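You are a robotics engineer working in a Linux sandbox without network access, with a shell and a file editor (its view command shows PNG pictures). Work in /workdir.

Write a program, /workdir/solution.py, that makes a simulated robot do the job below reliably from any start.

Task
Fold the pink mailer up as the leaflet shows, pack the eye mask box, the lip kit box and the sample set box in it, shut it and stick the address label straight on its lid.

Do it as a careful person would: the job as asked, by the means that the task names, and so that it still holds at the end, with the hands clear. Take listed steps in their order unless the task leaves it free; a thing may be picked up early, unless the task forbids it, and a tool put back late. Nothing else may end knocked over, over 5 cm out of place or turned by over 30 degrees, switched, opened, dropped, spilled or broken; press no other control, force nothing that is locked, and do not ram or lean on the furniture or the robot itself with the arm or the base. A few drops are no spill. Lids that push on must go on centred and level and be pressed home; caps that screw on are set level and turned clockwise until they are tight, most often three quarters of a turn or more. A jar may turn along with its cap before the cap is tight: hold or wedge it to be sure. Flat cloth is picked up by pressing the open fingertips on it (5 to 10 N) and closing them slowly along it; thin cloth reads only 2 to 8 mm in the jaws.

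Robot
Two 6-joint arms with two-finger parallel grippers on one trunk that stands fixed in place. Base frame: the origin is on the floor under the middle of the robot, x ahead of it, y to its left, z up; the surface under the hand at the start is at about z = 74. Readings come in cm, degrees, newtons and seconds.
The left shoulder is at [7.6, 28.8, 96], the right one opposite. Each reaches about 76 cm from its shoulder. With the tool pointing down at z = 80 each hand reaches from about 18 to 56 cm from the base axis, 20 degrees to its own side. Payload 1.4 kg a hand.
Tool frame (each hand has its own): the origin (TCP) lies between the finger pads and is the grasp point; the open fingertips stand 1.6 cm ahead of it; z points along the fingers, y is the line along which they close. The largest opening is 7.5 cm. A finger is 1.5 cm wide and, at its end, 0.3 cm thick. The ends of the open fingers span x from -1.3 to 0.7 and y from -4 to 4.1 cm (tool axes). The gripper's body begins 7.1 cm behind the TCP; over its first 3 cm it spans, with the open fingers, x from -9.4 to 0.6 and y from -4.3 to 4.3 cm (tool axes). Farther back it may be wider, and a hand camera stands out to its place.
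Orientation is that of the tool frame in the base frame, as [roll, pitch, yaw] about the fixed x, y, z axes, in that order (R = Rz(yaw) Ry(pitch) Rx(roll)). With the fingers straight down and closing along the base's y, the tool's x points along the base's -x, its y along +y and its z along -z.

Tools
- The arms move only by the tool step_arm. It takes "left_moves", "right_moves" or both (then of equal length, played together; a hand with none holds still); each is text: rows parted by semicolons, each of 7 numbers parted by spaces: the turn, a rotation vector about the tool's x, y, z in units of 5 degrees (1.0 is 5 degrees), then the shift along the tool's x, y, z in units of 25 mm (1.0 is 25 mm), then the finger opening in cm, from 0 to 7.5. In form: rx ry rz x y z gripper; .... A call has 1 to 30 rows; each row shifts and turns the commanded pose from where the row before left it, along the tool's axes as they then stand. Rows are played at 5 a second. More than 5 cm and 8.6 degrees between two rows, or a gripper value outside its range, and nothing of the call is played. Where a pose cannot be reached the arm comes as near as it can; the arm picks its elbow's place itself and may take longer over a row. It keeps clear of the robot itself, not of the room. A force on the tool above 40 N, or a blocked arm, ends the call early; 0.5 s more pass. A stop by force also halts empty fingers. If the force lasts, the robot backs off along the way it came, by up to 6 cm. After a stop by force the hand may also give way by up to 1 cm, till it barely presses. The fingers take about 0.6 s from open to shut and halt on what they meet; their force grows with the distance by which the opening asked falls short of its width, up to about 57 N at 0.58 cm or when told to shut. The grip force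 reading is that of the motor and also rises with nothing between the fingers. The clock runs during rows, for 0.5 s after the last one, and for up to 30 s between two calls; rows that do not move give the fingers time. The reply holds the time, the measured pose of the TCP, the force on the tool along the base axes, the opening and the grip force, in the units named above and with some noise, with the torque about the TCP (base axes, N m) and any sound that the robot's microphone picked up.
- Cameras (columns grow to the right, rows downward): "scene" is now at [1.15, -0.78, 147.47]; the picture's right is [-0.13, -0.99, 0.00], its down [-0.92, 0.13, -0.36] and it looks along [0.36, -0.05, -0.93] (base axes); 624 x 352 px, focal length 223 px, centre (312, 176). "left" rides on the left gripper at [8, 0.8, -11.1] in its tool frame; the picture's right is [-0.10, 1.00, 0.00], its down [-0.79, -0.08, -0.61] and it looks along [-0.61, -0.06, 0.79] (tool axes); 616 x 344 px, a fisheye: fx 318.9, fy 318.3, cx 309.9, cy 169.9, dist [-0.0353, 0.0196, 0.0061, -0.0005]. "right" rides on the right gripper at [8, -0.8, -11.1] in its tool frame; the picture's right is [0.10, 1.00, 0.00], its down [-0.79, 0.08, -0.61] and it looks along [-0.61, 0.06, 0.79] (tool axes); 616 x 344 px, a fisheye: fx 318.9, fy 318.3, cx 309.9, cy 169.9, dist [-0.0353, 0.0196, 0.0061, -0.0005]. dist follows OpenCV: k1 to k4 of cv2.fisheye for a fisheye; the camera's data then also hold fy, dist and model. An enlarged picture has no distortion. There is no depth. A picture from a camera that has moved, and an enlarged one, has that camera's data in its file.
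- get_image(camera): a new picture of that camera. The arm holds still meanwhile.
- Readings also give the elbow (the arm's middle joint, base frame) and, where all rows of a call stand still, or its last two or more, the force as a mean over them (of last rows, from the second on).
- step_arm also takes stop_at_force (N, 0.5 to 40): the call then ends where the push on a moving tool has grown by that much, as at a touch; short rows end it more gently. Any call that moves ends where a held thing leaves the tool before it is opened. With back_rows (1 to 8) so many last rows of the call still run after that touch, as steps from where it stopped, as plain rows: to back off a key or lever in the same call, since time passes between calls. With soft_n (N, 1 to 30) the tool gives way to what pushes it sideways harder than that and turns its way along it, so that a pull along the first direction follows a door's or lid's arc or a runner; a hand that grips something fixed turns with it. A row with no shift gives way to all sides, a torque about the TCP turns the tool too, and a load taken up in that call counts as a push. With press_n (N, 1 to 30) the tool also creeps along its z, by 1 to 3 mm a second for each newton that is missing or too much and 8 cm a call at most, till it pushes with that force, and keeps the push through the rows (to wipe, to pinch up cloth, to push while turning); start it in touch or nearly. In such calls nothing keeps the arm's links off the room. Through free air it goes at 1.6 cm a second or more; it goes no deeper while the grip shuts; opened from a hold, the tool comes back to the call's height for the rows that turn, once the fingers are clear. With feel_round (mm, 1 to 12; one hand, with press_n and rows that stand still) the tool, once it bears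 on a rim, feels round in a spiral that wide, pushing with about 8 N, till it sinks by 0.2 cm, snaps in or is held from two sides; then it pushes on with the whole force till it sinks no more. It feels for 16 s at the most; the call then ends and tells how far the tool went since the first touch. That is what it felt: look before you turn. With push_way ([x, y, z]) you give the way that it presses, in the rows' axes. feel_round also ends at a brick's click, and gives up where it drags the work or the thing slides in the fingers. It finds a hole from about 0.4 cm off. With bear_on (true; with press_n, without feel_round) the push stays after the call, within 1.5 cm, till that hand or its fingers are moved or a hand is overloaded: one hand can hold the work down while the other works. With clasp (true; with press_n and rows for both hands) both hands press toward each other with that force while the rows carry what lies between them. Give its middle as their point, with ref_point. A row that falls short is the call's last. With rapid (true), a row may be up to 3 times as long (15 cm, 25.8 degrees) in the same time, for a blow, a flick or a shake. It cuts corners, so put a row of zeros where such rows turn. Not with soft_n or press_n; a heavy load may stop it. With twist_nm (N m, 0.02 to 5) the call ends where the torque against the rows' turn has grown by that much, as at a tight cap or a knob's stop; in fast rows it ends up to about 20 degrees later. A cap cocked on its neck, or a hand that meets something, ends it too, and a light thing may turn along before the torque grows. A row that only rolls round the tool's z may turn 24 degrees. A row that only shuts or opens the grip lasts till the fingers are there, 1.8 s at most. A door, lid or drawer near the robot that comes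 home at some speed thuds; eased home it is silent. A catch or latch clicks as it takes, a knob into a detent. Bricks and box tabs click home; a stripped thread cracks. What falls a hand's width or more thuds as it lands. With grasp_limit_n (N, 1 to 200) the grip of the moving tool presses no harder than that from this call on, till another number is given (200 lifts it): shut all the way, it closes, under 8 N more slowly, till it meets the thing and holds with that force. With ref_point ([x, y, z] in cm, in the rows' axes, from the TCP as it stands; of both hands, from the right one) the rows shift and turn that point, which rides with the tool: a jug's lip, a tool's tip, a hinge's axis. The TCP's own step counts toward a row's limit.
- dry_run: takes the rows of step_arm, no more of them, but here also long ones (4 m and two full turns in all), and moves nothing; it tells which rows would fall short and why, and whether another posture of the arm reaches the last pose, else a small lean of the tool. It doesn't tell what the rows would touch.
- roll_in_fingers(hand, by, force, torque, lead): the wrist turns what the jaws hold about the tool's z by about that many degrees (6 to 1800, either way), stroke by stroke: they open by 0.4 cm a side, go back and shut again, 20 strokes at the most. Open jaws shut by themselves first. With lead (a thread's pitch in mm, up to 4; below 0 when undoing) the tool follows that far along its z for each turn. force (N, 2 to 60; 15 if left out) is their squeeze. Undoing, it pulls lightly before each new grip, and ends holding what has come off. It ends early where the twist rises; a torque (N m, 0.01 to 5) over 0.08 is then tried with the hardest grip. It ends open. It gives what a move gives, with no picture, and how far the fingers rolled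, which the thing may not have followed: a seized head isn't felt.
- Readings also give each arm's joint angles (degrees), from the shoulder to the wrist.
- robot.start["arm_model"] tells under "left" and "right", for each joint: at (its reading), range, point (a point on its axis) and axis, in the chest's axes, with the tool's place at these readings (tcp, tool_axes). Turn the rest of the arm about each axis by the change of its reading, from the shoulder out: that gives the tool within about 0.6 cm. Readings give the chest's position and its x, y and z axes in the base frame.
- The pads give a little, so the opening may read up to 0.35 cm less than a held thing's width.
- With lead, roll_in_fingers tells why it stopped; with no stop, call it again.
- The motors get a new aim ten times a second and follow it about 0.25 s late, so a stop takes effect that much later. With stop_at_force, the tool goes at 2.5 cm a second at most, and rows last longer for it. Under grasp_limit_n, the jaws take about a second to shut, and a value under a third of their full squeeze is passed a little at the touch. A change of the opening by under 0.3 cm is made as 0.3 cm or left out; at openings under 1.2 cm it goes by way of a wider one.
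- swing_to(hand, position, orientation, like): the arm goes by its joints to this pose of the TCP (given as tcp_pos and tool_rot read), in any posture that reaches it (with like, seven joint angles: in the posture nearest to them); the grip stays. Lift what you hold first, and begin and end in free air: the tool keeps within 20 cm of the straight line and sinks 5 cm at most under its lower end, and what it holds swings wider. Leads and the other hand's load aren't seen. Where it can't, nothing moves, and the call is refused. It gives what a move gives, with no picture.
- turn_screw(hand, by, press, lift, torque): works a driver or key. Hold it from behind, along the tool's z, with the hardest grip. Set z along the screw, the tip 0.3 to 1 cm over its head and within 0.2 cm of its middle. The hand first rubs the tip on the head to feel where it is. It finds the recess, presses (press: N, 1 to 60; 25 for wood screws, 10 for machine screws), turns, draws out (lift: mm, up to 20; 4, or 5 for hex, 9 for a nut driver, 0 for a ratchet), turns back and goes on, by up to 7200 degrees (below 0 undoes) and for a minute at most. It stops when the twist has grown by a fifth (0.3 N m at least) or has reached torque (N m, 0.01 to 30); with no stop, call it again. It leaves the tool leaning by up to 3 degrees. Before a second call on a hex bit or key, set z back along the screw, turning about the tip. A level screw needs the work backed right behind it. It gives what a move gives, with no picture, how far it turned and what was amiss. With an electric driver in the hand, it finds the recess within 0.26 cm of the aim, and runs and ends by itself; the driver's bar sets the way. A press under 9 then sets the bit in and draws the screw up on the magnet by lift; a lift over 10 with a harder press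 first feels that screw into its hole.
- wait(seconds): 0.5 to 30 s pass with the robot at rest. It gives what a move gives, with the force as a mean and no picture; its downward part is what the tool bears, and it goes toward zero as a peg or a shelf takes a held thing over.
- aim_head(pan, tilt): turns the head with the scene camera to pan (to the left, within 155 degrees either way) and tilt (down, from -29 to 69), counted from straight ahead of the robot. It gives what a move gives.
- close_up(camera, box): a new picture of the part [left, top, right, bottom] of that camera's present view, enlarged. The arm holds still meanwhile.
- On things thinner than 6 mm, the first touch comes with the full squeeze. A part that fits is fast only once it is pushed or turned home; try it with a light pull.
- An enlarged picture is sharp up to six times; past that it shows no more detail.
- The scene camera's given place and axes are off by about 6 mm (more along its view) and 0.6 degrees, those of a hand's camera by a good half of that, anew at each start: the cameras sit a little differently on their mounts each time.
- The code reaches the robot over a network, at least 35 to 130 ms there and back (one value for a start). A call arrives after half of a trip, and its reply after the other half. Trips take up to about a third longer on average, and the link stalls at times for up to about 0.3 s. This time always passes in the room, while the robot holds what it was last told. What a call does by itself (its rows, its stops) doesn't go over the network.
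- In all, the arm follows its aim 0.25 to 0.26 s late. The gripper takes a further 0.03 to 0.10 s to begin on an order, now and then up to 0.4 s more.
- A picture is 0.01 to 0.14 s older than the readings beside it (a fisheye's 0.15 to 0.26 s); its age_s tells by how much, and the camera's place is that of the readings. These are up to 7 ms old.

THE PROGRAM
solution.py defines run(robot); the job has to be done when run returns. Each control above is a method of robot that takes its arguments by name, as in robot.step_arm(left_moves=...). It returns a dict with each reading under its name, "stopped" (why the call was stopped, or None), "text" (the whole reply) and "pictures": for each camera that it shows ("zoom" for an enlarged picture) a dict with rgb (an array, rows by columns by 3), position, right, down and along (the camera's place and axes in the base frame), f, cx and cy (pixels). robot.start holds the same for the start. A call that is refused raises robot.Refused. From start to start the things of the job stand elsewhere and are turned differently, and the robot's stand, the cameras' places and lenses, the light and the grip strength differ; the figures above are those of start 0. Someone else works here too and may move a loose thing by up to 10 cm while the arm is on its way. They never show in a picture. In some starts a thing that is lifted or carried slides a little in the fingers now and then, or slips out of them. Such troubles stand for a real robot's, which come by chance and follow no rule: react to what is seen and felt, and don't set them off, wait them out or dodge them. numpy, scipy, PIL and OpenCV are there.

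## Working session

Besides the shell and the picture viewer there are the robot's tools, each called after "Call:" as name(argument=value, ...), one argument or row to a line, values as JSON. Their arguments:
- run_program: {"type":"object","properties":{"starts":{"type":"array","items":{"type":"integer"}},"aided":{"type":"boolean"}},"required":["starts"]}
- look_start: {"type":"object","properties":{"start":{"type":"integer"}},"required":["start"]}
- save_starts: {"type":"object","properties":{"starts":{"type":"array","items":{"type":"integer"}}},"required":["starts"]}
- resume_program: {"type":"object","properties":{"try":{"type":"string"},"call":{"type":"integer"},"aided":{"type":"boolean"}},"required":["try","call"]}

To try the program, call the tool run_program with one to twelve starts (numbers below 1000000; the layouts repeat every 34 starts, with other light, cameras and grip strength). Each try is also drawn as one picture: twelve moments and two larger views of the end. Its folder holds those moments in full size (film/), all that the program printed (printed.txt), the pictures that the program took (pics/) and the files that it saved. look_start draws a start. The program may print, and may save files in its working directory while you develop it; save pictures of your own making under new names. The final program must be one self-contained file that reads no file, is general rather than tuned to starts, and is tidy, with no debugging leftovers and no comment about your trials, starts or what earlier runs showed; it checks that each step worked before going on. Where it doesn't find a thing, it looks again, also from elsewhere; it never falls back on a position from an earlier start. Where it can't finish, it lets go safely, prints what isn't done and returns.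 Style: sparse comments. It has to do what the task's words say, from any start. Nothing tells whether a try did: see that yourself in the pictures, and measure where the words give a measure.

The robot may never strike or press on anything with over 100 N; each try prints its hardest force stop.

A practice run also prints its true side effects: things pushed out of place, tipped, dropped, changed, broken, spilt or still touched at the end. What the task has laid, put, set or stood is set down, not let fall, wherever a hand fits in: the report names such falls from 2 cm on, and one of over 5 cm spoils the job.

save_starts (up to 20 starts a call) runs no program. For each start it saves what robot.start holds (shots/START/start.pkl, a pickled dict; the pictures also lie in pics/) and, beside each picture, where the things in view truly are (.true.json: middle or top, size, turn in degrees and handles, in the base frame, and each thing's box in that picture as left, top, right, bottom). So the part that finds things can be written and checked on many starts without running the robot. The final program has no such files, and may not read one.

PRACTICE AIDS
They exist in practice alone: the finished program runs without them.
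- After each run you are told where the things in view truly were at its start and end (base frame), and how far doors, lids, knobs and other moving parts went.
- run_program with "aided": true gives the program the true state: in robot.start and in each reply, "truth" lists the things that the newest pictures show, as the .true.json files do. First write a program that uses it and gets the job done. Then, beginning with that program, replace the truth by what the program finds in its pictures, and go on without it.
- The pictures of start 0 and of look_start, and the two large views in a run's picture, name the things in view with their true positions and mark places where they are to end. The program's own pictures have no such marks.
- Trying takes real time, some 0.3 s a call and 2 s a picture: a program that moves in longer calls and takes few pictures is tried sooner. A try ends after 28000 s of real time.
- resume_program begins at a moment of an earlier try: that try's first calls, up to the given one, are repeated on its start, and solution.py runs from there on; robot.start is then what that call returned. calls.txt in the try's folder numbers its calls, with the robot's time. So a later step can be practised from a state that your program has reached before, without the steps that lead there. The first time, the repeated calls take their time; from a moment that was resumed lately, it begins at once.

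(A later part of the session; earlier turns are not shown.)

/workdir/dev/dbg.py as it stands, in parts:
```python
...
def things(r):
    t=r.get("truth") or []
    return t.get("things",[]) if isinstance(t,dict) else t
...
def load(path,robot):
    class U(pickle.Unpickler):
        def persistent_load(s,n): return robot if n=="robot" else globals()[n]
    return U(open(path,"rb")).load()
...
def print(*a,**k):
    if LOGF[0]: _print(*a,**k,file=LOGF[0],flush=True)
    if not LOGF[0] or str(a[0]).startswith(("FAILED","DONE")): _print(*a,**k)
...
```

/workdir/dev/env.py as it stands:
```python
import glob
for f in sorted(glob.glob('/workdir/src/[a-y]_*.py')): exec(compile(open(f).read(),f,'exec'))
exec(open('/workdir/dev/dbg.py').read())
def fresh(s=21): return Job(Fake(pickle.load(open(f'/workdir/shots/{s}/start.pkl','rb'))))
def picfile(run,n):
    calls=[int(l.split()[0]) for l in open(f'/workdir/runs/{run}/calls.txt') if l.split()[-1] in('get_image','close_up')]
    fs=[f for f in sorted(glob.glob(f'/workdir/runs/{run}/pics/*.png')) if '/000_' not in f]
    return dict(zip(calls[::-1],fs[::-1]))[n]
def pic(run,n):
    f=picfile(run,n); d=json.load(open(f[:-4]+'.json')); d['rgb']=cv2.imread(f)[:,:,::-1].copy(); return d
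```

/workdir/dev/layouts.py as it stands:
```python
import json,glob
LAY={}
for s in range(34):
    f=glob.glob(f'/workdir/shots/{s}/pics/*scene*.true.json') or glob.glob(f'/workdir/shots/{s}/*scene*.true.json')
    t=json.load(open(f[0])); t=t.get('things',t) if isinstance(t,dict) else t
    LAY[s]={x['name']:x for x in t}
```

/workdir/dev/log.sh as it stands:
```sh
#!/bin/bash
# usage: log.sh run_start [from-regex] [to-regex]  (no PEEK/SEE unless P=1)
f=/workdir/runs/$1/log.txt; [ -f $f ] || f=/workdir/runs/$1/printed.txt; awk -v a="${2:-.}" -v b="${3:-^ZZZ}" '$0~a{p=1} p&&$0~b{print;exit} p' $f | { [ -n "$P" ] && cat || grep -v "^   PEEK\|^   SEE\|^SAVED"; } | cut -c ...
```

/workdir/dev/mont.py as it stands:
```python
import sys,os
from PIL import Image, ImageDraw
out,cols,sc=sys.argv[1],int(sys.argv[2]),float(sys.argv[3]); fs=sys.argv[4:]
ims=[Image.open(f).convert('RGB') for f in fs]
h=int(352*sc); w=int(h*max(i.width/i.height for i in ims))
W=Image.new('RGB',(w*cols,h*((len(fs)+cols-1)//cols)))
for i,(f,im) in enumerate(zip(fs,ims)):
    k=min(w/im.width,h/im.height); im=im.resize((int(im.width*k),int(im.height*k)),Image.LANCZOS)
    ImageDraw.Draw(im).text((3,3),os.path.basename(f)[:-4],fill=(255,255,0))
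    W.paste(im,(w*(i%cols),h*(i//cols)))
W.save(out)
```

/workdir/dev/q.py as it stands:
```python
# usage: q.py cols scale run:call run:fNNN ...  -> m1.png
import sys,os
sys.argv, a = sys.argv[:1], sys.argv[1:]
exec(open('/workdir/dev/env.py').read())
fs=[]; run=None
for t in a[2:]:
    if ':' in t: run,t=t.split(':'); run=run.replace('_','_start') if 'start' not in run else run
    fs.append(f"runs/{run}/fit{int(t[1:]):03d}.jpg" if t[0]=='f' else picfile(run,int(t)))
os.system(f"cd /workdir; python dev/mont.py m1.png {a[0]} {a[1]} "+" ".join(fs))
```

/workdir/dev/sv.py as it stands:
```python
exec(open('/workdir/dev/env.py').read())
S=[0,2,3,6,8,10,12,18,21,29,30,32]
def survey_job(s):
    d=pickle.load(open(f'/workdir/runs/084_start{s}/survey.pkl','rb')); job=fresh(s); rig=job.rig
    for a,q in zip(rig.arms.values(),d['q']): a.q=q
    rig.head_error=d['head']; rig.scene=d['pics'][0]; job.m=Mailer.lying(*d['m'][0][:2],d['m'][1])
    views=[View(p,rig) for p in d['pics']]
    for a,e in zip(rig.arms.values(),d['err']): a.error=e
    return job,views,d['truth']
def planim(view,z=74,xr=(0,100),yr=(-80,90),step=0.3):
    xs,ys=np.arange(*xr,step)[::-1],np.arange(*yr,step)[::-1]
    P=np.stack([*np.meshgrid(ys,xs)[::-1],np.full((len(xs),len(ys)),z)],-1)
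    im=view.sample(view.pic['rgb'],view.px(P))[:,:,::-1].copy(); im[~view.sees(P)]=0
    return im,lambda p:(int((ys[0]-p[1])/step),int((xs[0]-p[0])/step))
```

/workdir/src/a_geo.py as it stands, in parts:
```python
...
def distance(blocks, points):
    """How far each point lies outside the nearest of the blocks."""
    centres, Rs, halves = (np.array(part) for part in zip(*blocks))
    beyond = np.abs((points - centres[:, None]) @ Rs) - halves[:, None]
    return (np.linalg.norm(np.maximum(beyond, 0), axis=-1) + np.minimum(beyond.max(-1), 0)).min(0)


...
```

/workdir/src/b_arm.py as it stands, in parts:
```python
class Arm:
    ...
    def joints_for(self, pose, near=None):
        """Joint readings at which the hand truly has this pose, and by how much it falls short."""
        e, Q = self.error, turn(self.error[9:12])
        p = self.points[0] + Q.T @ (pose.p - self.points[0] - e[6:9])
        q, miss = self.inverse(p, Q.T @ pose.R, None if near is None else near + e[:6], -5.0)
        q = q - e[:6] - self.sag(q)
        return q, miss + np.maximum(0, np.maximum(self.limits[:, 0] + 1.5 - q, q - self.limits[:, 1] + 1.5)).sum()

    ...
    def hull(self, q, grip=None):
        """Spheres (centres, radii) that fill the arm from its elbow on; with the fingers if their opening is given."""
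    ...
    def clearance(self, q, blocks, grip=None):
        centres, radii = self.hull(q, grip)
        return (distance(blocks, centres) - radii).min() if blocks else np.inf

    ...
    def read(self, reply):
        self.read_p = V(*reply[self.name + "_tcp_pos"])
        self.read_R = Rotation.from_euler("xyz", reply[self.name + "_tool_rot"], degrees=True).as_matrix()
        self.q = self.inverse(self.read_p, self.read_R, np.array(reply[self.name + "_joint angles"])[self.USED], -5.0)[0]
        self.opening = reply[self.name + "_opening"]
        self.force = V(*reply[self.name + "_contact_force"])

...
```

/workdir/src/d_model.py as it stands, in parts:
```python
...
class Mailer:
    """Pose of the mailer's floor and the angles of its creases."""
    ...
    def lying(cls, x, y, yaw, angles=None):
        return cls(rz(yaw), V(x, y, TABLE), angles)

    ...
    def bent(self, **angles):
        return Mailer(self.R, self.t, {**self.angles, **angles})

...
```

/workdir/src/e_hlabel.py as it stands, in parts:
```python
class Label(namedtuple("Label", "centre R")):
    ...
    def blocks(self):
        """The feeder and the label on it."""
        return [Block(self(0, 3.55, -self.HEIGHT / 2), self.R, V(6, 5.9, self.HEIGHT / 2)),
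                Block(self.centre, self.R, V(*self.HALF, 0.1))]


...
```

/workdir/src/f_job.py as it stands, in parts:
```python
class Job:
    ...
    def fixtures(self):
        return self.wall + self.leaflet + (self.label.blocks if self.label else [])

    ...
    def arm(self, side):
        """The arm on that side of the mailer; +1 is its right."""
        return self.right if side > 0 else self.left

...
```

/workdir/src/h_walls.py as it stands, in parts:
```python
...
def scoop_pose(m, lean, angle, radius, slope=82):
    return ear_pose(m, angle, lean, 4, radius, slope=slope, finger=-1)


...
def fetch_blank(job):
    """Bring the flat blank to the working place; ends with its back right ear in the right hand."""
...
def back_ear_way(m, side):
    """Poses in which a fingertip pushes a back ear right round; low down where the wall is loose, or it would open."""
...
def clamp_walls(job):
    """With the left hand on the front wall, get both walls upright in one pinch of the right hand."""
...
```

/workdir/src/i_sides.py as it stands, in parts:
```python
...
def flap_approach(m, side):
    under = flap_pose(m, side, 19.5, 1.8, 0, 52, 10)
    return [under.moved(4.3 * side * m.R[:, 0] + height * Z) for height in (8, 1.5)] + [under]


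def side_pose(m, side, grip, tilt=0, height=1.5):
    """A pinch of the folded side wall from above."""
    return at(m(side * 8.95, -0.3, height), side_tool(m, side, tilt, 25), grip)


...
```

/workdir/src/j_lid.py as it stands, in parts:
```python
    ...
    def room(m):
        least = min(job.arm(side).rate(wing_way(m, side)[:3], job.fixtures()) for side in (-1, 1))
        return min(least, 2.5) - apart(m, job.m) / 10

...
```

View /workdir/m1.png

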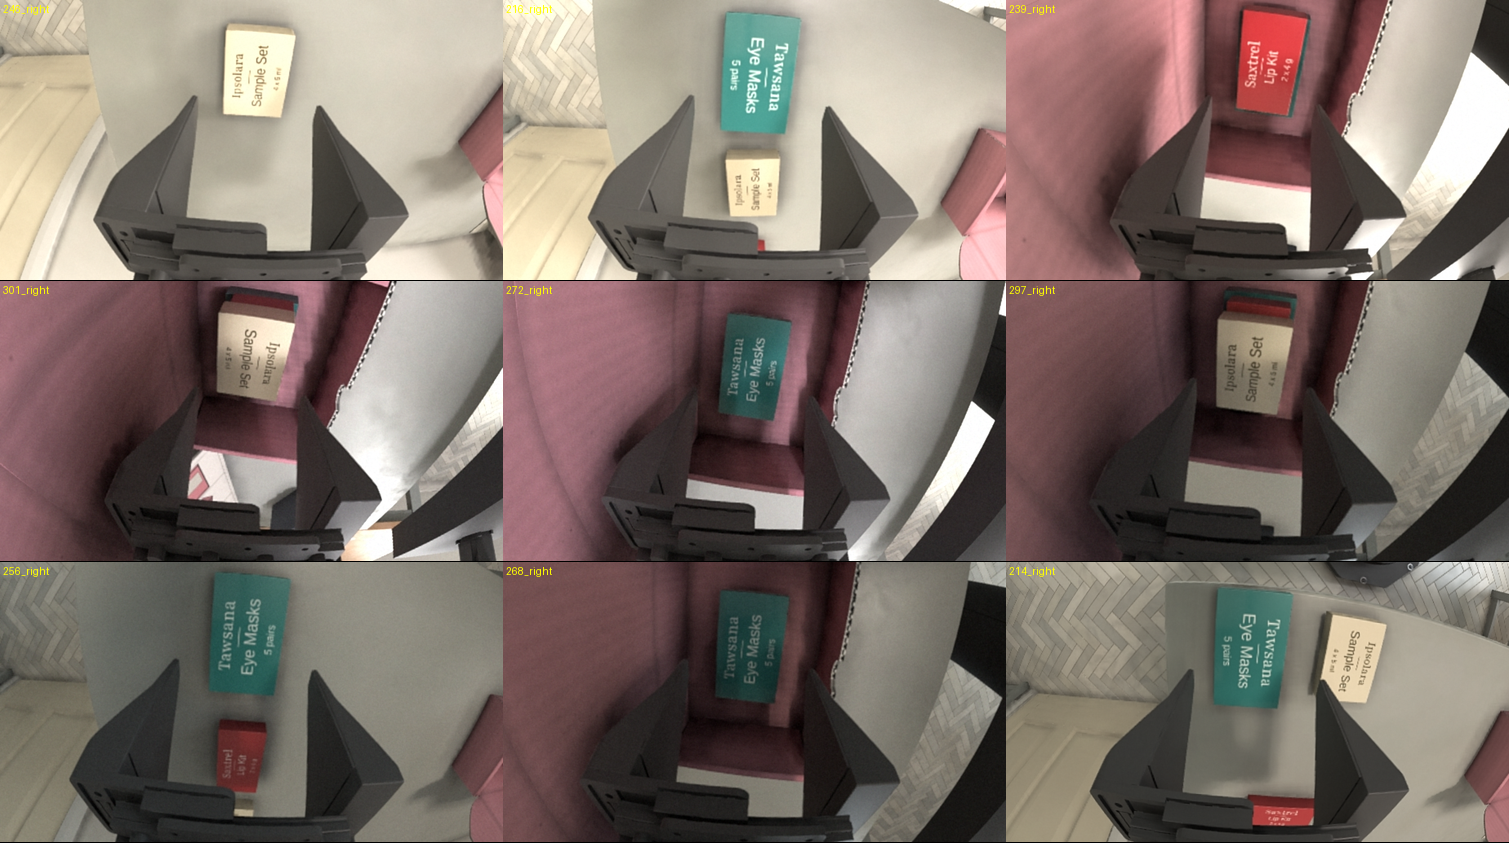

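```bash
cd /workdir && P=1 W=230 dev/log.sh 089_start5 "STEP clamp_walls" | head -60
```

```text
STEP clamp_walls
   SEE 93 ear M=([40.6,0.1,74.1],-97.0,0) back=71.9 earBR=154 front=89.8 wingR=-9.5
   SEE 98 ear M=([40.6,0.1,74.1],-97.0,0) back=71.9 earBR=91.9 earFR=172 front=89.8
   LOOK 102 (40.3,-0.2,-97) moved [ 0.5 -0.2] 1 share 0.72/129 err [-0.32 -0.27] 0 z0.0 tilt0 front=90/90 back=72/72 lid=-1/0 wingR=-5 earBR=94/92 earFR=97/96 | 
   back ear 0.21
   SEE 106 pulled M=([40.6,0.1,74.1],-97.0,0) back=82.6 earBR=89.9 earFR=96.1 front=89.7 wingR=-9.5
   LOOK 109 (40.2,-0.2,-97) moved [-0.  -0.1] -0 share 0.70/94 err [-0.35 -0.33] 0 z0.0 tilt0 front=90/90 back=79 earBR=92/90 earFR=97/96 | back~=78 wingR=-9.5
   both ears 0.29
   LOOK 113 (40.2,-0.2,-97) moved [-0.  0.] -0 share 0.78/112 err [-0.36 -0.29] 0 z0.0 tilt0 back=80/80 lid=-1 | earFR=89.7 wingR=-9.5
   LOOK 115 (40.2,-0.2,-97) moved [-0.  0.] -0 share 0.76/121 err [-0.39 -0.28] 0 z0.0 tilt0 back=87/87 lid=-1 | earFR=89.7 wingR=-9.5
   clamped 0.21 1.4597510410793682
   LOOK 119 (40.2,-0.2,-97) moved [ 0. -0.] 0 share 0.74/161 err [-0.36 -0.28] 0 z0.1 tilt0 front=89/90 back=88/87 lid=-1/0 | wingR=-9.5
SAVED clamp_walls call 119 t None
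STEP left_side
   LOOK 121 (38.5,-4.2,-89) moved [-0.5 -0.2] -1 share 0.77/164 err [-0.31 -0.23] 0 z0.0 tilt0 front=89/88 back=87/86 lid=-1/0 | wingR=-9.5
   SEE 124 ear M=([39.6,-3.8,74.1],-92.0,0) back=86.7 earBL=167.5 earBR=87 earFR=86.2 front~=86
   SEE 129 ear M=([39.4,-5.2,74.1],-87.0,0) back=87.5 earBL=92.3 earBR=92.8 earFL=139.5 earFR=93.7 front=86.7
   LOOK 133 (39.2,-5.3,-87) moved [ 0.7 -1.1] 1 share 0.82/150 err [-0.35 -0.24] 1 z0.0 tilt0 front=89/86 back=87/88 lid=-1/-1 wingR=-8/-10 earBL=94/92 earFL=76 | earBR=92.5 earFR=93.1
   SEE 136 ear M=([39.4,-5.1,74.1],-87.0,0) back=87.6 earBL=92.3 earBR=92.7 earFL=168.7 earFR=93.4 front=86.2
   LOOK 140 (39.1,-5.3,-87) moved [-0.1  0.1] 0 share 0.81/149 err [-0.31 -0.25] -0 z0.1 tilt0 front=89/86 back=88/88 lid=-1/-1 wingR=-9/-10 earBL=94 earFL=103/101 | earBR=92.7 earFR=93.2
   NOTE 142 stopped in row 5 (left hand): the force on the tool passed its limit at 40 N (the readings are from after the stop); the commanded pose is now the measured one
   SEE 145 under M=([39.7,-3.1,74.2],-93.0,0) back~=88 earBL=92.2 earBR=84.9 earFL=101 earFR=89 front~=53
   PEEK 147 pressed M=([39.7,-3.1,74.1],-93.0,0) back~=87 earBL=92.2 earBR=85 earFL=101 earFR=89 front=51.6
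   PEEK 153 low M=([39.7,-3.1,74.2],-93.0,0) back~=88 earBL=92.2 earBR=85.2 earFL=113.8 earFR=89 front=50.8
   NOTE 155 the left forearm leant on something, up to 4 N
   PEEK 156 tilt M=([39.2,-4.6,74.3],-86.0,1) back=88.2 earBL=106.6 earBR=91.2 earFL=106.9 earFR=89 front=53.3
   NOTE 157 the left forearm leant on something, up to 4 N
   PEEK 159 open M=([39.4,-4.1,74.1],-89.0,0) back~=88 earBL=92.3 earBR=90 earFL=101.2 earFR=87.1 front=51.9
   PEEK 162 tilt M=([39.1,-4.7,74.4],-86.0,2) back=88.3 earBL=108.6 earBR=92.1 earFL=105 earFR=89.1 front=52.5
   PEEK 165 open M=([39.5,-4.6,74.1],-88.0,0) back=88.3 earBL=92.3 earBR=91.7 earFL=101.2 earFR=88.2 front~=52
   PEEK 168 tilt M=([39.8,-4.7,74.4],-90.0,2) back~=87 earBL=98.3 earBR=89 earFL=102.3 earFR=85.7 front=52.0
   PEEK 171 open M=([39.6,-4.2,74.1],-90.0,0) back~=89 earBL=92.3 earBR=89.7 earFL=100.8 earFR=85.5 front=51.9
   PEEK 174 tilt M=([39.4,-5.2,74.6],-86.0,3) back=88.5 earBL=104 earBR=93.1 earFL=100.4 earFR=89.2 front=52.3 outerR=2.6
   PEEK 177 open M=([39.0,-4.7,74.1],-86.0,0) back=88.5 earBL=92.3 earBR=93.2 earFL=99 earFR=88.3 front~=53
FAILED left_side Failed('a side wall did not click home') call 177 ['drive:2255', 'left_side:1806', 'roll_side:1800']
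SAVED failed call 177 t None
   SEE 178 failed M=([39.0,-4.7,74.1],-86.0,0) back=88.5 earBL=92.3 earBR=93.2 earFL=99 earFR=88.3 front~=53
```

```bash
cd /workdir && sed -n '140,146p' runs/089_start5/calls.txt | cut -c1-200; ls runs/089_start5 runs/089_start5/film; grep -h "places\|calibrated" runs/089_start5/log.txt; python dev/q.py 3 0.8 089_5:115 119 124 129 140 145
```

```text
140 311.1 s close_up
141 314.1 s step_arm
142 315.9 s step_arm
143 316.9 s step_arm
144 318.5 s step_arm
145 318.5 s close_up
146 322.3 s step_arm
runs/089_start5:
calls.txt
choose_places.pkl
clamp_walls.pkl
clear_cartons.pkl
crease_back_wall.pkl
failed.pkl
fetch_blank.pkl
film
film.png
fit009.jpg
fit027.jpg
fit038.jpg
fit042.jpg
fit054.jpg
fit058.jpg
fit070.jpg
fit078.jpg
fit089.jpg
fit102.jpg
fit109.jpg
fit113.jpg
fit115.jpg
fit119.jpg
fit121.jpg
fit133.jpg
fit140.jpg
log.txt
pics
printed.txt
raise_front_wall.pkl
solution.py
survey.pkl

runs/089_start5/film:
00_0s.png
01_8s.png
02_37s.png
03_55s.png
04_74s.png
05_97s.png
06_122s.png
07_168s.png
08_203s.png
09_242s.png
10_305s.png
11_351s.png
   calibrated 0.77 8 [ 1.37 -0.32 -0.44  0.76  3.09 -1.95] [ 0.27 -0.74  0.24 -0.07  0.21 -3.06]
STEP choose_places
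   places [-2.  0.] -4
SAVED choose_places call 27 t None
```

View /workdir/m1.png

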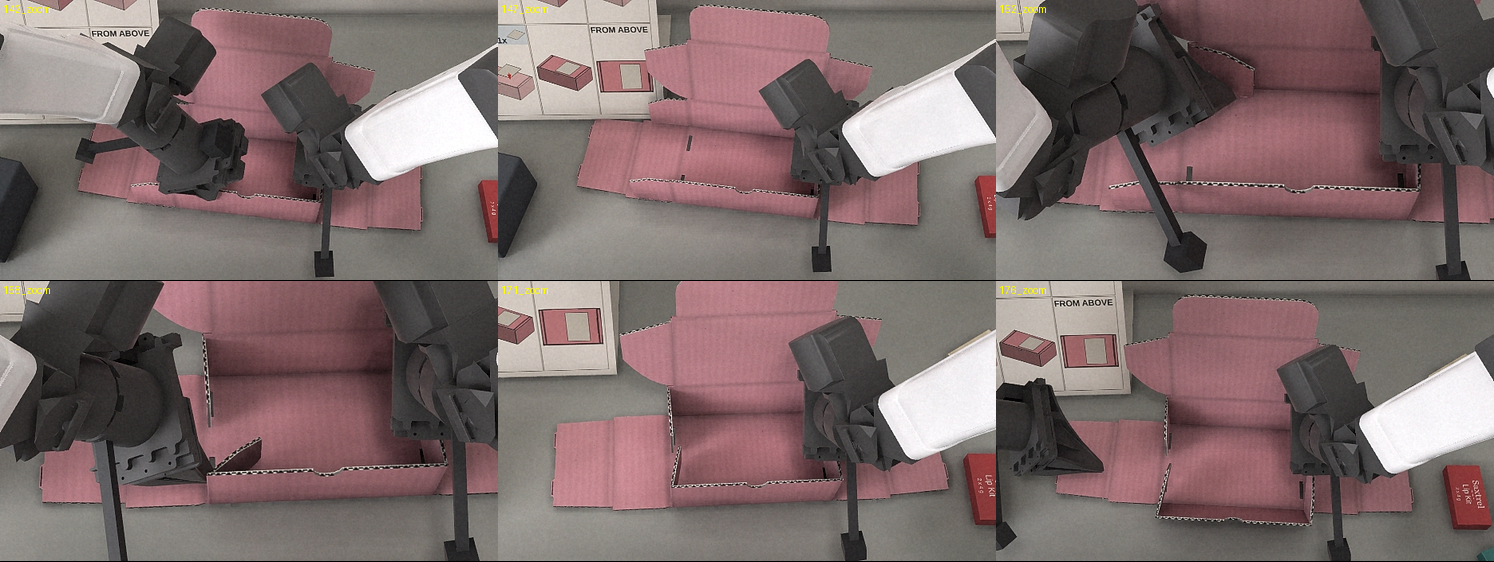

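```bash
cd /workdir && grep -h "NOTE\|^STEP" runs/089_start3/log.txt | cut -c1-170; for s in 1 4 6 7 8 9; do grep -h "NOTE" runs/089_start$s/log.txt | grep -v "heard" | cut -c1-150 | sed "s/^/$s/"; done; cat > /tmp/a.py <<'E'
exec(open('/workdir/dev/env.py').read())
job,n=load('/workdir/runs/089_start5/clamp_walls.pkl',None)
print(job.leaflet[0].centre,job.label.centre,job.table.centre)
m=Mailer.lying(39.1,-5.3,-87,job.m.angles); arm=job.left
q=None
for p in flap_approach(m,-1)+[side_pose(m,-1,0,-11)]:
    q,miss=arm.joints_for(p,q); c,r=arm.hull(q,0)
    print(q,round(miss,2),arm.room(q).round(1),[round(arm.clearance(q,b,0),1) for b in (job.leaflet,job.label.blocks,[job.table])])
E
python /tmp/a.py; python -c "
import json
for t in json.load(open('/workdir/shots/5/pics/000_scene.true.json')) if 0 else []: pass
"; ls shots/5 shots/5/pics
```

```text
STEP survey
STEP choose_places
STEP clear_cartons
STEP fetch_blank
   NOTE 91 stopped in row 4 (right hand): the force on the tool passed its limit at 48 N (the readings are from after the stop); the commanded pose is now the measured on
   NOTE 110 stopped in row 4 (right hand): the force on the tool passed its limit at 49 N (the readings are from after the stop); the commanded pose is now the measured o
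   NOTE 129 stopped in row 4 (right hand): the force on the tool passed its limit at 49 N (the readings are from after the stop); the commanded pose is now the measured o
STEP crease_back_wall
STEP raise_front_wall
STEP clamp_walls
STEP left_side
   NOTE 224 heard: click, click
STEP right_side
   NOTE 250 heard: click, click
STEP pack
STEP fold_wings
STEP tuck_in
STEP stick_label
1   NOTE 128 left hand out of reach, approached as far as the arm can: row 7 (row 7: the arm would meet the robot's body; short by 0.4 cm and 0.0 degre
4   NOTE 262 stopped in row 7 (left hand): the held thing left the tool; the commanded pose is now the measured one
6   NOTE 185 stopped in row 2 (left hand): the held thing left the tool; the commanded pose is now the measured one
7   NOTE 173 stopped in row 2 (right hand): the held thing left the tool; the commanded pose is now the measured one
8   NOTE 181 left hand out of reach, approached as far as the arm can: row 2 (row 2: the arm would meet the other arm; short by 1.7 cm and 3.0 degrees)
8   NOTE 183 left hand out of reach, approached as far as the arm can: row 1 (row 1: the arm would meet the other arm; short by 2.4 cm and 5.0 degrees)
8   NOTE 185 left hand out of reach, approached as far as the arm can: row 1 (row 1: the arm would meet the other arm; short by 2.2 cm and 4.0 degrees)
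9   NOTE 198 stopped in row 18 (right hand): the held thing left the tool; the commanded pose is now the measured one
[55.6 32.8 87.3] [30.8 35.6 81.5] [41.5 -2.  73. ]
[ -7.81  24.78 124.75  18.86  34.34   9.34] 0.0 9.1 [np.float64(9.7), np.float64(4.7), np.float64(9.4)]
[ -7.68  36.67 126.88   4.76  34.37   9.56] 0.0 4.6 [np.float64(6.5), np.float64(-1.8), np.float64(2.9)]
[  0.07  39.13 129.69  -9.85  36.5   21.47] 0.0 3.2 [np.float64(5.5), np.float64(0.6), np.float64(1.4)]
[ 44.68  42.2   97.48  30.22 111.49  46.61] 0.0 7.2 [np.float64(12.3), np.float64(21.9), np.float64(1.4)]
shots/5:
pics
start.pkl

shots/5/pics:
000_left.json
000_left.png
000_left.true.json
000_right.json
000_right.png
000_right.true.json
000_scene.json
000_scene.png
000_scene.true.json
```

```bash
cd /workdir && cat >> /tmp/a.py <<'E'
q,miss=arm.joints_for(flap_approach(m,-1)[1]); c,r=arm.hull(q,0); d=distance(job.label.blocks,c)-r
for i in np.argsort(d)[:4]: print(i,c[i],r[i],d[i].round(1))
print(job.label.blocks[0])
for y in range(-4,-17,-2):
    m=Mailer.lying(39,y,-88).bent(back=88)
    print(y,[round(arm.clearance(arm.joints_for(p)[0],job.fixtures(),0),1) for p in flap_approach(m,-1)+back_ear_way(m,-1)[:6]])
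E
python /tmp/a.py | tail -12 | sed 's/np.float64//g'; python -c "
import json
d=json.load(open('/workdir/shots/5/pics/000_scene.true.json'))
for t in (d['things'] if isinstance(d,dict) else d):
    if 'pink' not in t['name']: print(t)
"
```

```text
20 [39.07 24.07 81.62] 2.5 0.9
16 [36.25 26.43 83.58] 1.5 1.0
Block(centre=array([34.23, 34.68, 77.75]), R=array([[-0.26,  0.97,  0.  ],
       [-0.97, -0.26,  0.  ],
       [ 0.  ,  0.  ,  1.  ]]), half=array([6.  , 5.9 , 3.75]))
-4 [(4.2), (-1.8), (0.4), (-0.4), (-1.8), (-1.8), (-1.5), (-0.3), (1.5)]
-6 [(4.7), (-1.3), (0.9), (-0.4), (-1.7), (-1.6), (-1.5), (-0.3), (1.5)]
-8 [(5.1), (0.5), (2.1), (-0.4), (-1.6), (-1.5), (-1.5), (-0.3), (1.5)]
-10 [(5.9), (2.1), (3.4), (-0.4), (-1.6), (-1.4), (-1.5), (-0.3), (1.5)]
-12 [(7.0), (3.0), (4.4), (-0.4), (-1.4), (-1.3), (-0.2), (0.2), (1.7)]
-14 [(8.4), (4.3), (5.1), (-0.4), (-1.2), (-1.1), (-0.1), (1.9), (2.8)]
-16 [(9.3), (5.5), (5.1), (-0.1), (-1.1), (-0.0), (0.6), (3.0), (4.4)]
{'name': 'eye mask box', 'centre': [24.2, -36.3, 74.8], 'size': [9.2, 5.2, 1.6], 'yaw': 22.0, 'tilt': 0, 'foot_top_z': [74.0, 75.6], 'box': [410, 197, 439, 227]}
{'name': 'lip kit box', 'centre': [36.4, -29.7, 74.8], 'size': [8.2, 4.2, 1.7], 'yaw': -155.0, 'tilt': 0, 'foot_top_z': [74.0, 75.7], 'box': [390, 167, 413, 191]}
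{'name': 'sample set box', 'centre': [53.1, -34.4, 74.8], 'size': [7.0, 4.6, 1.7], 'yaw': -57.0, 'tilt': 0, 'foot_top_z': [74.0, 75.7], 'box': [401, 134, 419, 151]}
{'name': 'address label', 'centre': [30.9, 36.2, 81.5], 'size': [7.0, 9.5, 0.0], 'yaw': -103.0, 'tilt': 0, 'foot_top_z': [81.4, 81.6], 'box': [203, 159, 232, 189]}
```

```bash
cd /workdir && W=170 dev/log.sh 089_start3 "STEP clear" "STEP crease"; cat dev/dry.py; python dev/dry.py 5 2>&1 | tail -20 | cut -c1-200
```

```text
STEP clear_cartons
   carton [ 24.21 -31.99  74.8 ] 8 [ 23.52 -30.99  74.8 ] 11 0.71
   held 5.14 5.2 13.2
   held 5.14 5.2 12.6
   set down [-0.22 -0.04  0.  ] -1 0.72
   carton [ 45.31 -28.09  74.85] 0 [ 44.09 -26.66  74.85] 0 0.93
   held 4.1 4.2 13.9
   held 4.1 4.2 13.6
   set down [-0.16 -0.21  0.  ] -1 0.94
   carton [ 55.91 -25.41  74.85] 126 [ 54.46 -23.95  74.85] 128 1.0
   carton [ 54.46 -23.95  74.85] 128 [ 54.53 -24.01  74.85] 127 0.99
   held 4.51 4.6 13.4
   held 4.51 4.6 13.3
   set down [-0.   -0.26  0.  ] 3 0.98
STEP fetch_blank
   LOOK 59 (40.6,2.8,124) moved [-0.  0.] -0 share 0.73/195 err [-0.93  0.23] -0 z0.0 tilt0  | 
   shove right [ 44.77 -17.24  74.02] [56.76 -4.41 74.02] [39.63  3.81 74.01] 154
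   LOOK 63 (42.9,6.8,141) moved [ 0.7 -2.4] -13 share 0.84/232 err [-0.94  0.17] 0 z0.1 tilt0  | 
   shove left [43.84 24.03 74.  ] [27.86 12.36 73.99] [34.62 -7.27 74.01] 170
   LOOK 67 (37.8,-1.3,165) moved [2.2 0.2] -5 share 0.77/212 err [-0.88  0.2 ] 1 z0.1 tilt0  | 
   shove right [ 54.12 -13.73  74.03] [54.23  5.73 74.02] [36.27 -0.46 74.  ] -161
   LOOK 71 (35.9,4.9,-169) moved [ 1.5 -0.2] -8 share 0.77/203 err [-0.94  0.15] 0 z0.1 tilt0  | 
   shove left [29.13 18.18 73.98] [29.13  4.36 73.98] [ 39.98 -11.03  74.  ] -157
   LOOK 76 (37.1,-1.3,-159) moved [-0.6  4.3] -2 share 0.80/214 err [-0.94  0.18] 0 z0.1 tilt0  | 
   shove right [ 37.25 -29.14  73.98] [ 50.41 -25.04  74.  ] [42.62 -4.82 74.  ] -137
   LOOK 80 (39.1,-0.7,-148) moved [ 0.5 -0.2] -11 share 0.84/221 err [-0.91  0.26] 0 z0.1 tilt0  | 
   LOOK 84 (39.0,-0.8,-148) moved [-0.1 -0. ] 0 share 0.70/179 err [-0.98  0.24] 0 z0.1 tilt0 earBR=0/0 | 
   NOTE 91 stopped in row 4 (right hand): the force on the tool passed its limit at 48 N (the readings are from after the stop); the commanded pose is now the measured on
   scooped 0 0.0
   LOOK 99 (39.1,-0.7,-148) moved [0.1 0. ] -0 share 0.86/228 err [-0.9   0.26] 0 z0.1 tilt0 earBR=2/-0 | 
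   LOOK 103 (39.0,-0.8,-148) moved [-0.1 -0. ] 0 share 0.68/175 err [-0.97  0.25] 0 z0.1 tilt0 earBR=1/-0 | 
   NOTE 110 stopped in row 4 (right hand): the force on the tool passed its limit at 49 N (the readings are from after the stop); the commanded pose is now the measured o
   scooped 0 0.0
   LOOK 118 (39.1,-0.7,-148) moved [0.1 0.1] 0 share 0.87/232 err [-0.89  0.23] 0 z0.1 tilt0 earBR=3/-0 | 
   LOOK 122 (39.1,-0.7,-148) moved [-0.1  0. ] 0 share 0.69/175 err [-0.95  0.23] 0 z0.1 tilt0 earBR=2/-0 | 
   NOTE 129 stopped in row 4 (right hand): the force on the tool passed its limit at 49 N (the readings are from after the stop); the commanded pose is now the measured o
   scooped 0 0.22
   LOOK 134 (37.2,-0.5,-114) moved [1.2 1.5] -1 share 0.84/208 err [-0.94  0.16] -0 z0.1 tilt0  | 
STEP crease_back_wall
# offline kinematic dry run: python dev/dry.py [starts...]   (env V=1 verbose, FIRST/LAST steps)
import sys,os,io,contextlib,builtins
exec(open('/workdir/dev/sv.py').read()); exec(open('/workdir/dev/layouts.py').read())
OUT=[]; CUR=[""]; JOB=[None]; ROWS=[0]
def _c(self,name,**a):
    NCALL[0]+=1
    for arm in self.arms.values():
        arm.q=arm.aim.copy(); arm.read_p,arm.read_R=arm.forward(arm.q)[:2]
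        arm.opening=arm.grip if arm.grip>0.05 else WIDTH[0]
    ROWS[0]+=max([a.get(k,"").count(";")+1 for k in("left_moves","right_moves")])*0.2+0.6+a.get("seconds",0)
    self.clicks+=1; self.reply=dict(stopped=None,text="",time_s=0,right_gripper_force=0,left_gripper_force=0); return self.reply
Rig.call=_c; WIDTH=[0.66]
_move=Rig.move
def move(self,ways,speed=3.0,spin=6.5,**o):
    job=JOB[0]; cn={a:a.counts(w,speed,spin) for a,w in ways.items()}
    if o.get("together"): cn=dict.fromkeys(ways,np.max(list(cn.values()),0))
    pl={a:a.plan(ways[a],cn[a],self.obstacles()) if a in ways else [(a.aim,a.grip,0)] for a in (self.left,self.right)}
    st=[f for f in traceback.extract_stack() if '/src/' in f.filename and f.name not in('go','park')][-1]; where=f"{st.name}:{st.lineno}"
    l,r=pl[self.left],pl[self.right]
    g=min(self.left.gap(l[min(i,len(l)-1)][0],r[min(i,len(r)-1)][0]) for i in range(max(len(l),len(r))))
    if g<1: OUT.append(f"GAP {where} {g:.1f}")
    for a,w in ways.items():
        P=pl[a]; rm=[a.room(p[0]) for p in P]
        if min(rm)<0.6:
            q=P[int(np.argmin(rm))][0]; mg=np.minimum(q-a.limits[:,0],a.limits[:,1]-q)
            OUT.append(f"ROOM {where} {a.name[0]} {min(rm):.1f}"+(f" J{mg.argmin()+1}" if mg.min()/3<=min(rm)+.01 else ""))
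        miss=max([a.joints_for(p,P[min(int(np.sum(cn[a][:i+1]))-1,len(P)-1)][0])[1] for i,p in enumerate(w) if not p.free],default=0)
        if miss>0.3: OUT.append(f"MISS {where} {a.name[0]} {miss:.1f}")
        sets=[("wall",job.wall),("leaflet",job.leaflet),("feeder",job.label.blocks[:1] if job.label else [])]
        if "carton" not in where: sets.append(("cartons",[c.block for c in job.cartons.values()]))
        for n,b in sets:
            c=min(a.clearance(p[0],b,p[1]) for p in P)
            if c<0.7: OUT.append(f"HIT {where} {a.name[0]} {n} {c:.1f}")
        if w[0].free and job.m:
            n=len(a.travel(a.aim,a.grip,w[0] if w[0].grip is not None else w[0].opened(a.grip),self.obstacles())); c=min(a.clearance(p[0],job.m.blocks(),p[1]) for p in P[:n])
            if c<0.3: OUT.append(f"HIT {where} {a.name[0]} mailer {c:.1f}")
    return _move(self,ways,speed,spin,**o)
Rig.move=move
see=peek=tell=save=lseen=lambda *a,**k:None
Rig.hand_view=Rig.scene_view=lambda *a:None
def look(self,free=None,*a,**k):
    if "back" in (free or {}) and k.get("shift")==0.3: self.m=self.m.bent(back=88)
    if CUR[0]=="right_side" and (free or {}).get("earBR")==8: self.m=self.m.bent(earBR=70,earFR=70)
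    c=distance(self.things(),self.m.rim()).min()
    if c<0.5 and CUR[0] not in("survey","clear_cartons"): OUT.append(f"BLANK {CUR[0]} {c:.1f}")
    return 0.0
Job.look=look
def locate_carton(job,name):
    if getattr(job,"raked",None): job.cartons[name]=job.cartons[name]._replace(centre=job.cartons[name].centre+job.raked[0]); job.raked=None
_rake=rake_carton
def rake_carton(job,c): OUT.append(f"RAKE {c.name} {c.centre[:2]}"); _rake(job,c); job.raked=[-6.5*unit((c.centre-V(42,-32,0))*(1,1,0))]
_mc=move_carton; GOAL=[None]
def move_carton(job,name,goal,*r):
    WIDTH[0]=goal.size[1]; GOAL[0]=goal
    try: return _mc(job,name,goal,*r)
    finally: WIDTH[0]=0.66
def find_carton(view,name,base=TABLE,near=None,reach=0): return (GOAL[0] if reach==5 else JOB[0].cartons[name]),1.0
def fit_label(view,start,*a,**k): return start,1.0
def find_label(view): return JOB[0].label,1.0
def shows_front_rim(job): return True
class Silhouette:
    def __init__(s,*a): pass
    def best_angle(s,m,c,_): return m.bent(lid=90)
def fit_mailer(v,m,*a,**k): return Fit(m,1,100,{})
brief=truth=lambda *a:""
def setup(s,rng=None):
    L=LAY[s%34]; job=JOB[0]=fresh(s%34); m=L['pink mailer']; lb=L['address label']
    v=survey_job(s)[1][0] if s in S else View(job.rig.scene,job.rig); t=find_table(v); c=t.centre+t.half
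    if s not in S and not (55<c[1]-m['centre'][1]<70 and 19<c[1]-lb['centre'][1]<31): c[1]=(m['centre'][1]+62+lb['centre'][1]+25)/2; t=t._replace(centre=c-t.half)
    lf=find_leaflet(v,t) if s in S else (Block(c+V(-15,-21.5,13.3),rz(-90)@rx(60),V(21,14.85,.3)),1)
    g=globals(); ft,fl=g['find_table'],g['find_leaflet']; g['find_table']=lambda v:t; g['find_leaflet']=lambda v,t:lf
    map_room(job,None); g['find_table'],g['find_leaflet']=ft,fl
    job.label=Label(V(*lb['centre']),rz(lb['yaw'])); job.m=Mailer.lying(*m['centre'][:2],m['yaw'])
    job.cartons={n:Carton(n,V(*L[n]['centre']),L[n]['yaw']) for n in Carton.KINDS}
    return job
def survey(job):
    job.spread_arms()
    for a in (job.right,job.left):
        n=len(calibration_views(job,a))
        if n<3: OUT.append(f"VIEWS {a.name} {n}")
STEPS[0]=survey
def dry(s):
    job=setup(s); OUT.clear(); ROWS[0]=0; buf=io.StringIO(); t0=time.time(); last=os.environ.get("LAST")
    with contextlib.redirect_stdout(buf):
        for step in STEPS:
            CUR[0]=step.__name__
            try: step(job)
            except Exception as e: OUT.append(f"FAILED {CUR[0]} {e!r} "+" ".join(f"{f.name}:{f.lineno}" for f in traceback.extract_tb(e.__traceback__)[1:4])); break
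            if CUR[0]==last: break
    notes=[l.strip() for l in buf.getvalue().split("\n") if os.environ.get("V") or l.strip().startswith(("places","scooped","plan","shove"))]
    if os.environ.get("Q"):
        for o in dict.fromkeys(OUT): print(s,o)
        return job
    print(f"== {s} sim {ROWS[0]:.0f}s cpu {time.time()-t0:.0f}s |"," | ".join(notes).replace("Ear(side=","(").replace("wall=","").replace("finger=","").replace(" 0.66",""))
    if OUT: print("     "+"; ".join(dict.fromkeys(OUT)))
    return job
if __name__=="__main__":
    for s in ([int(a) for a in sys.argv[1:]] or range(34)): dry(s)
== 5 sim 548s cpu 31s | places [ 0. -7.] -16 | scooped 0 | plan wings [37.5  2. ] -87 2.2 | plan 2.8 (68, -12, 1) [42.  7.] -76
     ROOM push_ear:219 l 0.6; HIT pack:115 r mailer 0.1; HIT fold_wings:75 r mailer 0.1; HIT fold_wing:55 l leaflet 0.5; GAP stick_label:146 0.4; GAP stick_label:149 0.6; GAP stick_label:150 0.8
```

```bash
cd /workdir && P=1 W=200 dev/log.sh 089_start3 "LOOK 84" "LOOK 134" | grep PEEK; grep calibrated runs/089_start3/log.txt; python dev/q.py 3 0.8 089_3:f84 88 f99 107 126 f134; cat > /tmp/a.py <<'E'
exec(open('/workdir/dev/env.py').read())
job,n=load('/workdir/runs/089_start3/fetch_blank.pkl',None)
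m=Mailer.lying(39,-0.8,-148); arm=job.right
q=None
print(job.cartons, job.right.error)
for a in ((0,7),(56,5.4),(45,6.2),(25,8,65),(3,7,48),(4,4.5,48),(15,3.2,48),(42,2.4,45)):
    p=scoop_pose(m,0,*a)
    q,miss=arm.joints_for(p,q); c,r=arm.hull(q,0)
    print(a,q,round(miss,2),arm.room(q).round(1),[round(arm.clearance(q,b,4),1) for b in (job.things(),[job.table])])
E
python /tmp/a.py | sed 's/np.float64//g'
```

```text
   PEEK 88 lifted M=([40.0,-0.9,74.1],-148.0,0)
   PEEK 107 lifted M=([40.1,-0.9,74.1],-148.0,0)
   PEEK 126 lifted M=([40.1,-0.8,74.1],-148.0,0) earBR=7.4
   calibrated 0.71 8 [-0.44 -0.1   0.09  3.17  1.06  4.04] [ 0.18 -0.74  0.78 -0.5  -1.84  0.41]
{'eye mask box': Carton(name='eye mask box', centre=array([ 29.78, -40.64,  74.8 ]), yaw=(-0.6359563588228083)), 'lip kit box': Carton(name='lip kit box', centre=array([ 41.84, -40.31,  74.85]), yaw=(-0.9454905169853265)), 'sample set box': Carton(name='sample set box', centre=array([ 52.  , -40.56,  74.85]), yaw=(3.1334038958176387))} [ 0.18 -0.74  0.78 -0.5  -1.84  0.41 -0.21 -0.1   0.07 -0.14 -0.13  0.    0.16  0.03  0.36  0.19  0.17  0.  ]
(0, 7) [ 19.47  23.71 134.47  14.13  89.79  77.38] 0.0 5.5 [(14.3), (0.1)]
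(56, 5.4) [ 20.98  22.   121.82  28.25  89.99  78.88] 0.0 10.1 [(18.8), (4.6)]
(45, 6.2) [ 20.5   19.83 125.36  26.94  89.93  78.4 ] 0.0 10.0 [(18.1), (4.5)]
(25, 8, 65) [ 16.39   7.34 151.25  -2.64  85.06  75.62] 0.0 5.6 [(14.4), (3.4)]
(3, 7, 48) [ 12.58  24.75 167.74 -52.44  78.82  75.16] 0.0 1.8 [(10.6), (0.3)]
(4, 4.5, 48) [ 14.9   25.77 162.31 -48.51  80.33  76.96] 0.0 2.8 [(11.8), (0.2)]
(15, 3.2, 48) [ 15.97  24.46 159.26 -44.38  81.03  77.79] 0.0 3.9 [(12.7), (0.7)]
(42, 2.4, 45) [ 16.35  24.87 158.7  -47.32  80.7   78.63] 0.0 4.0 [(13.3), (1.5)]
```

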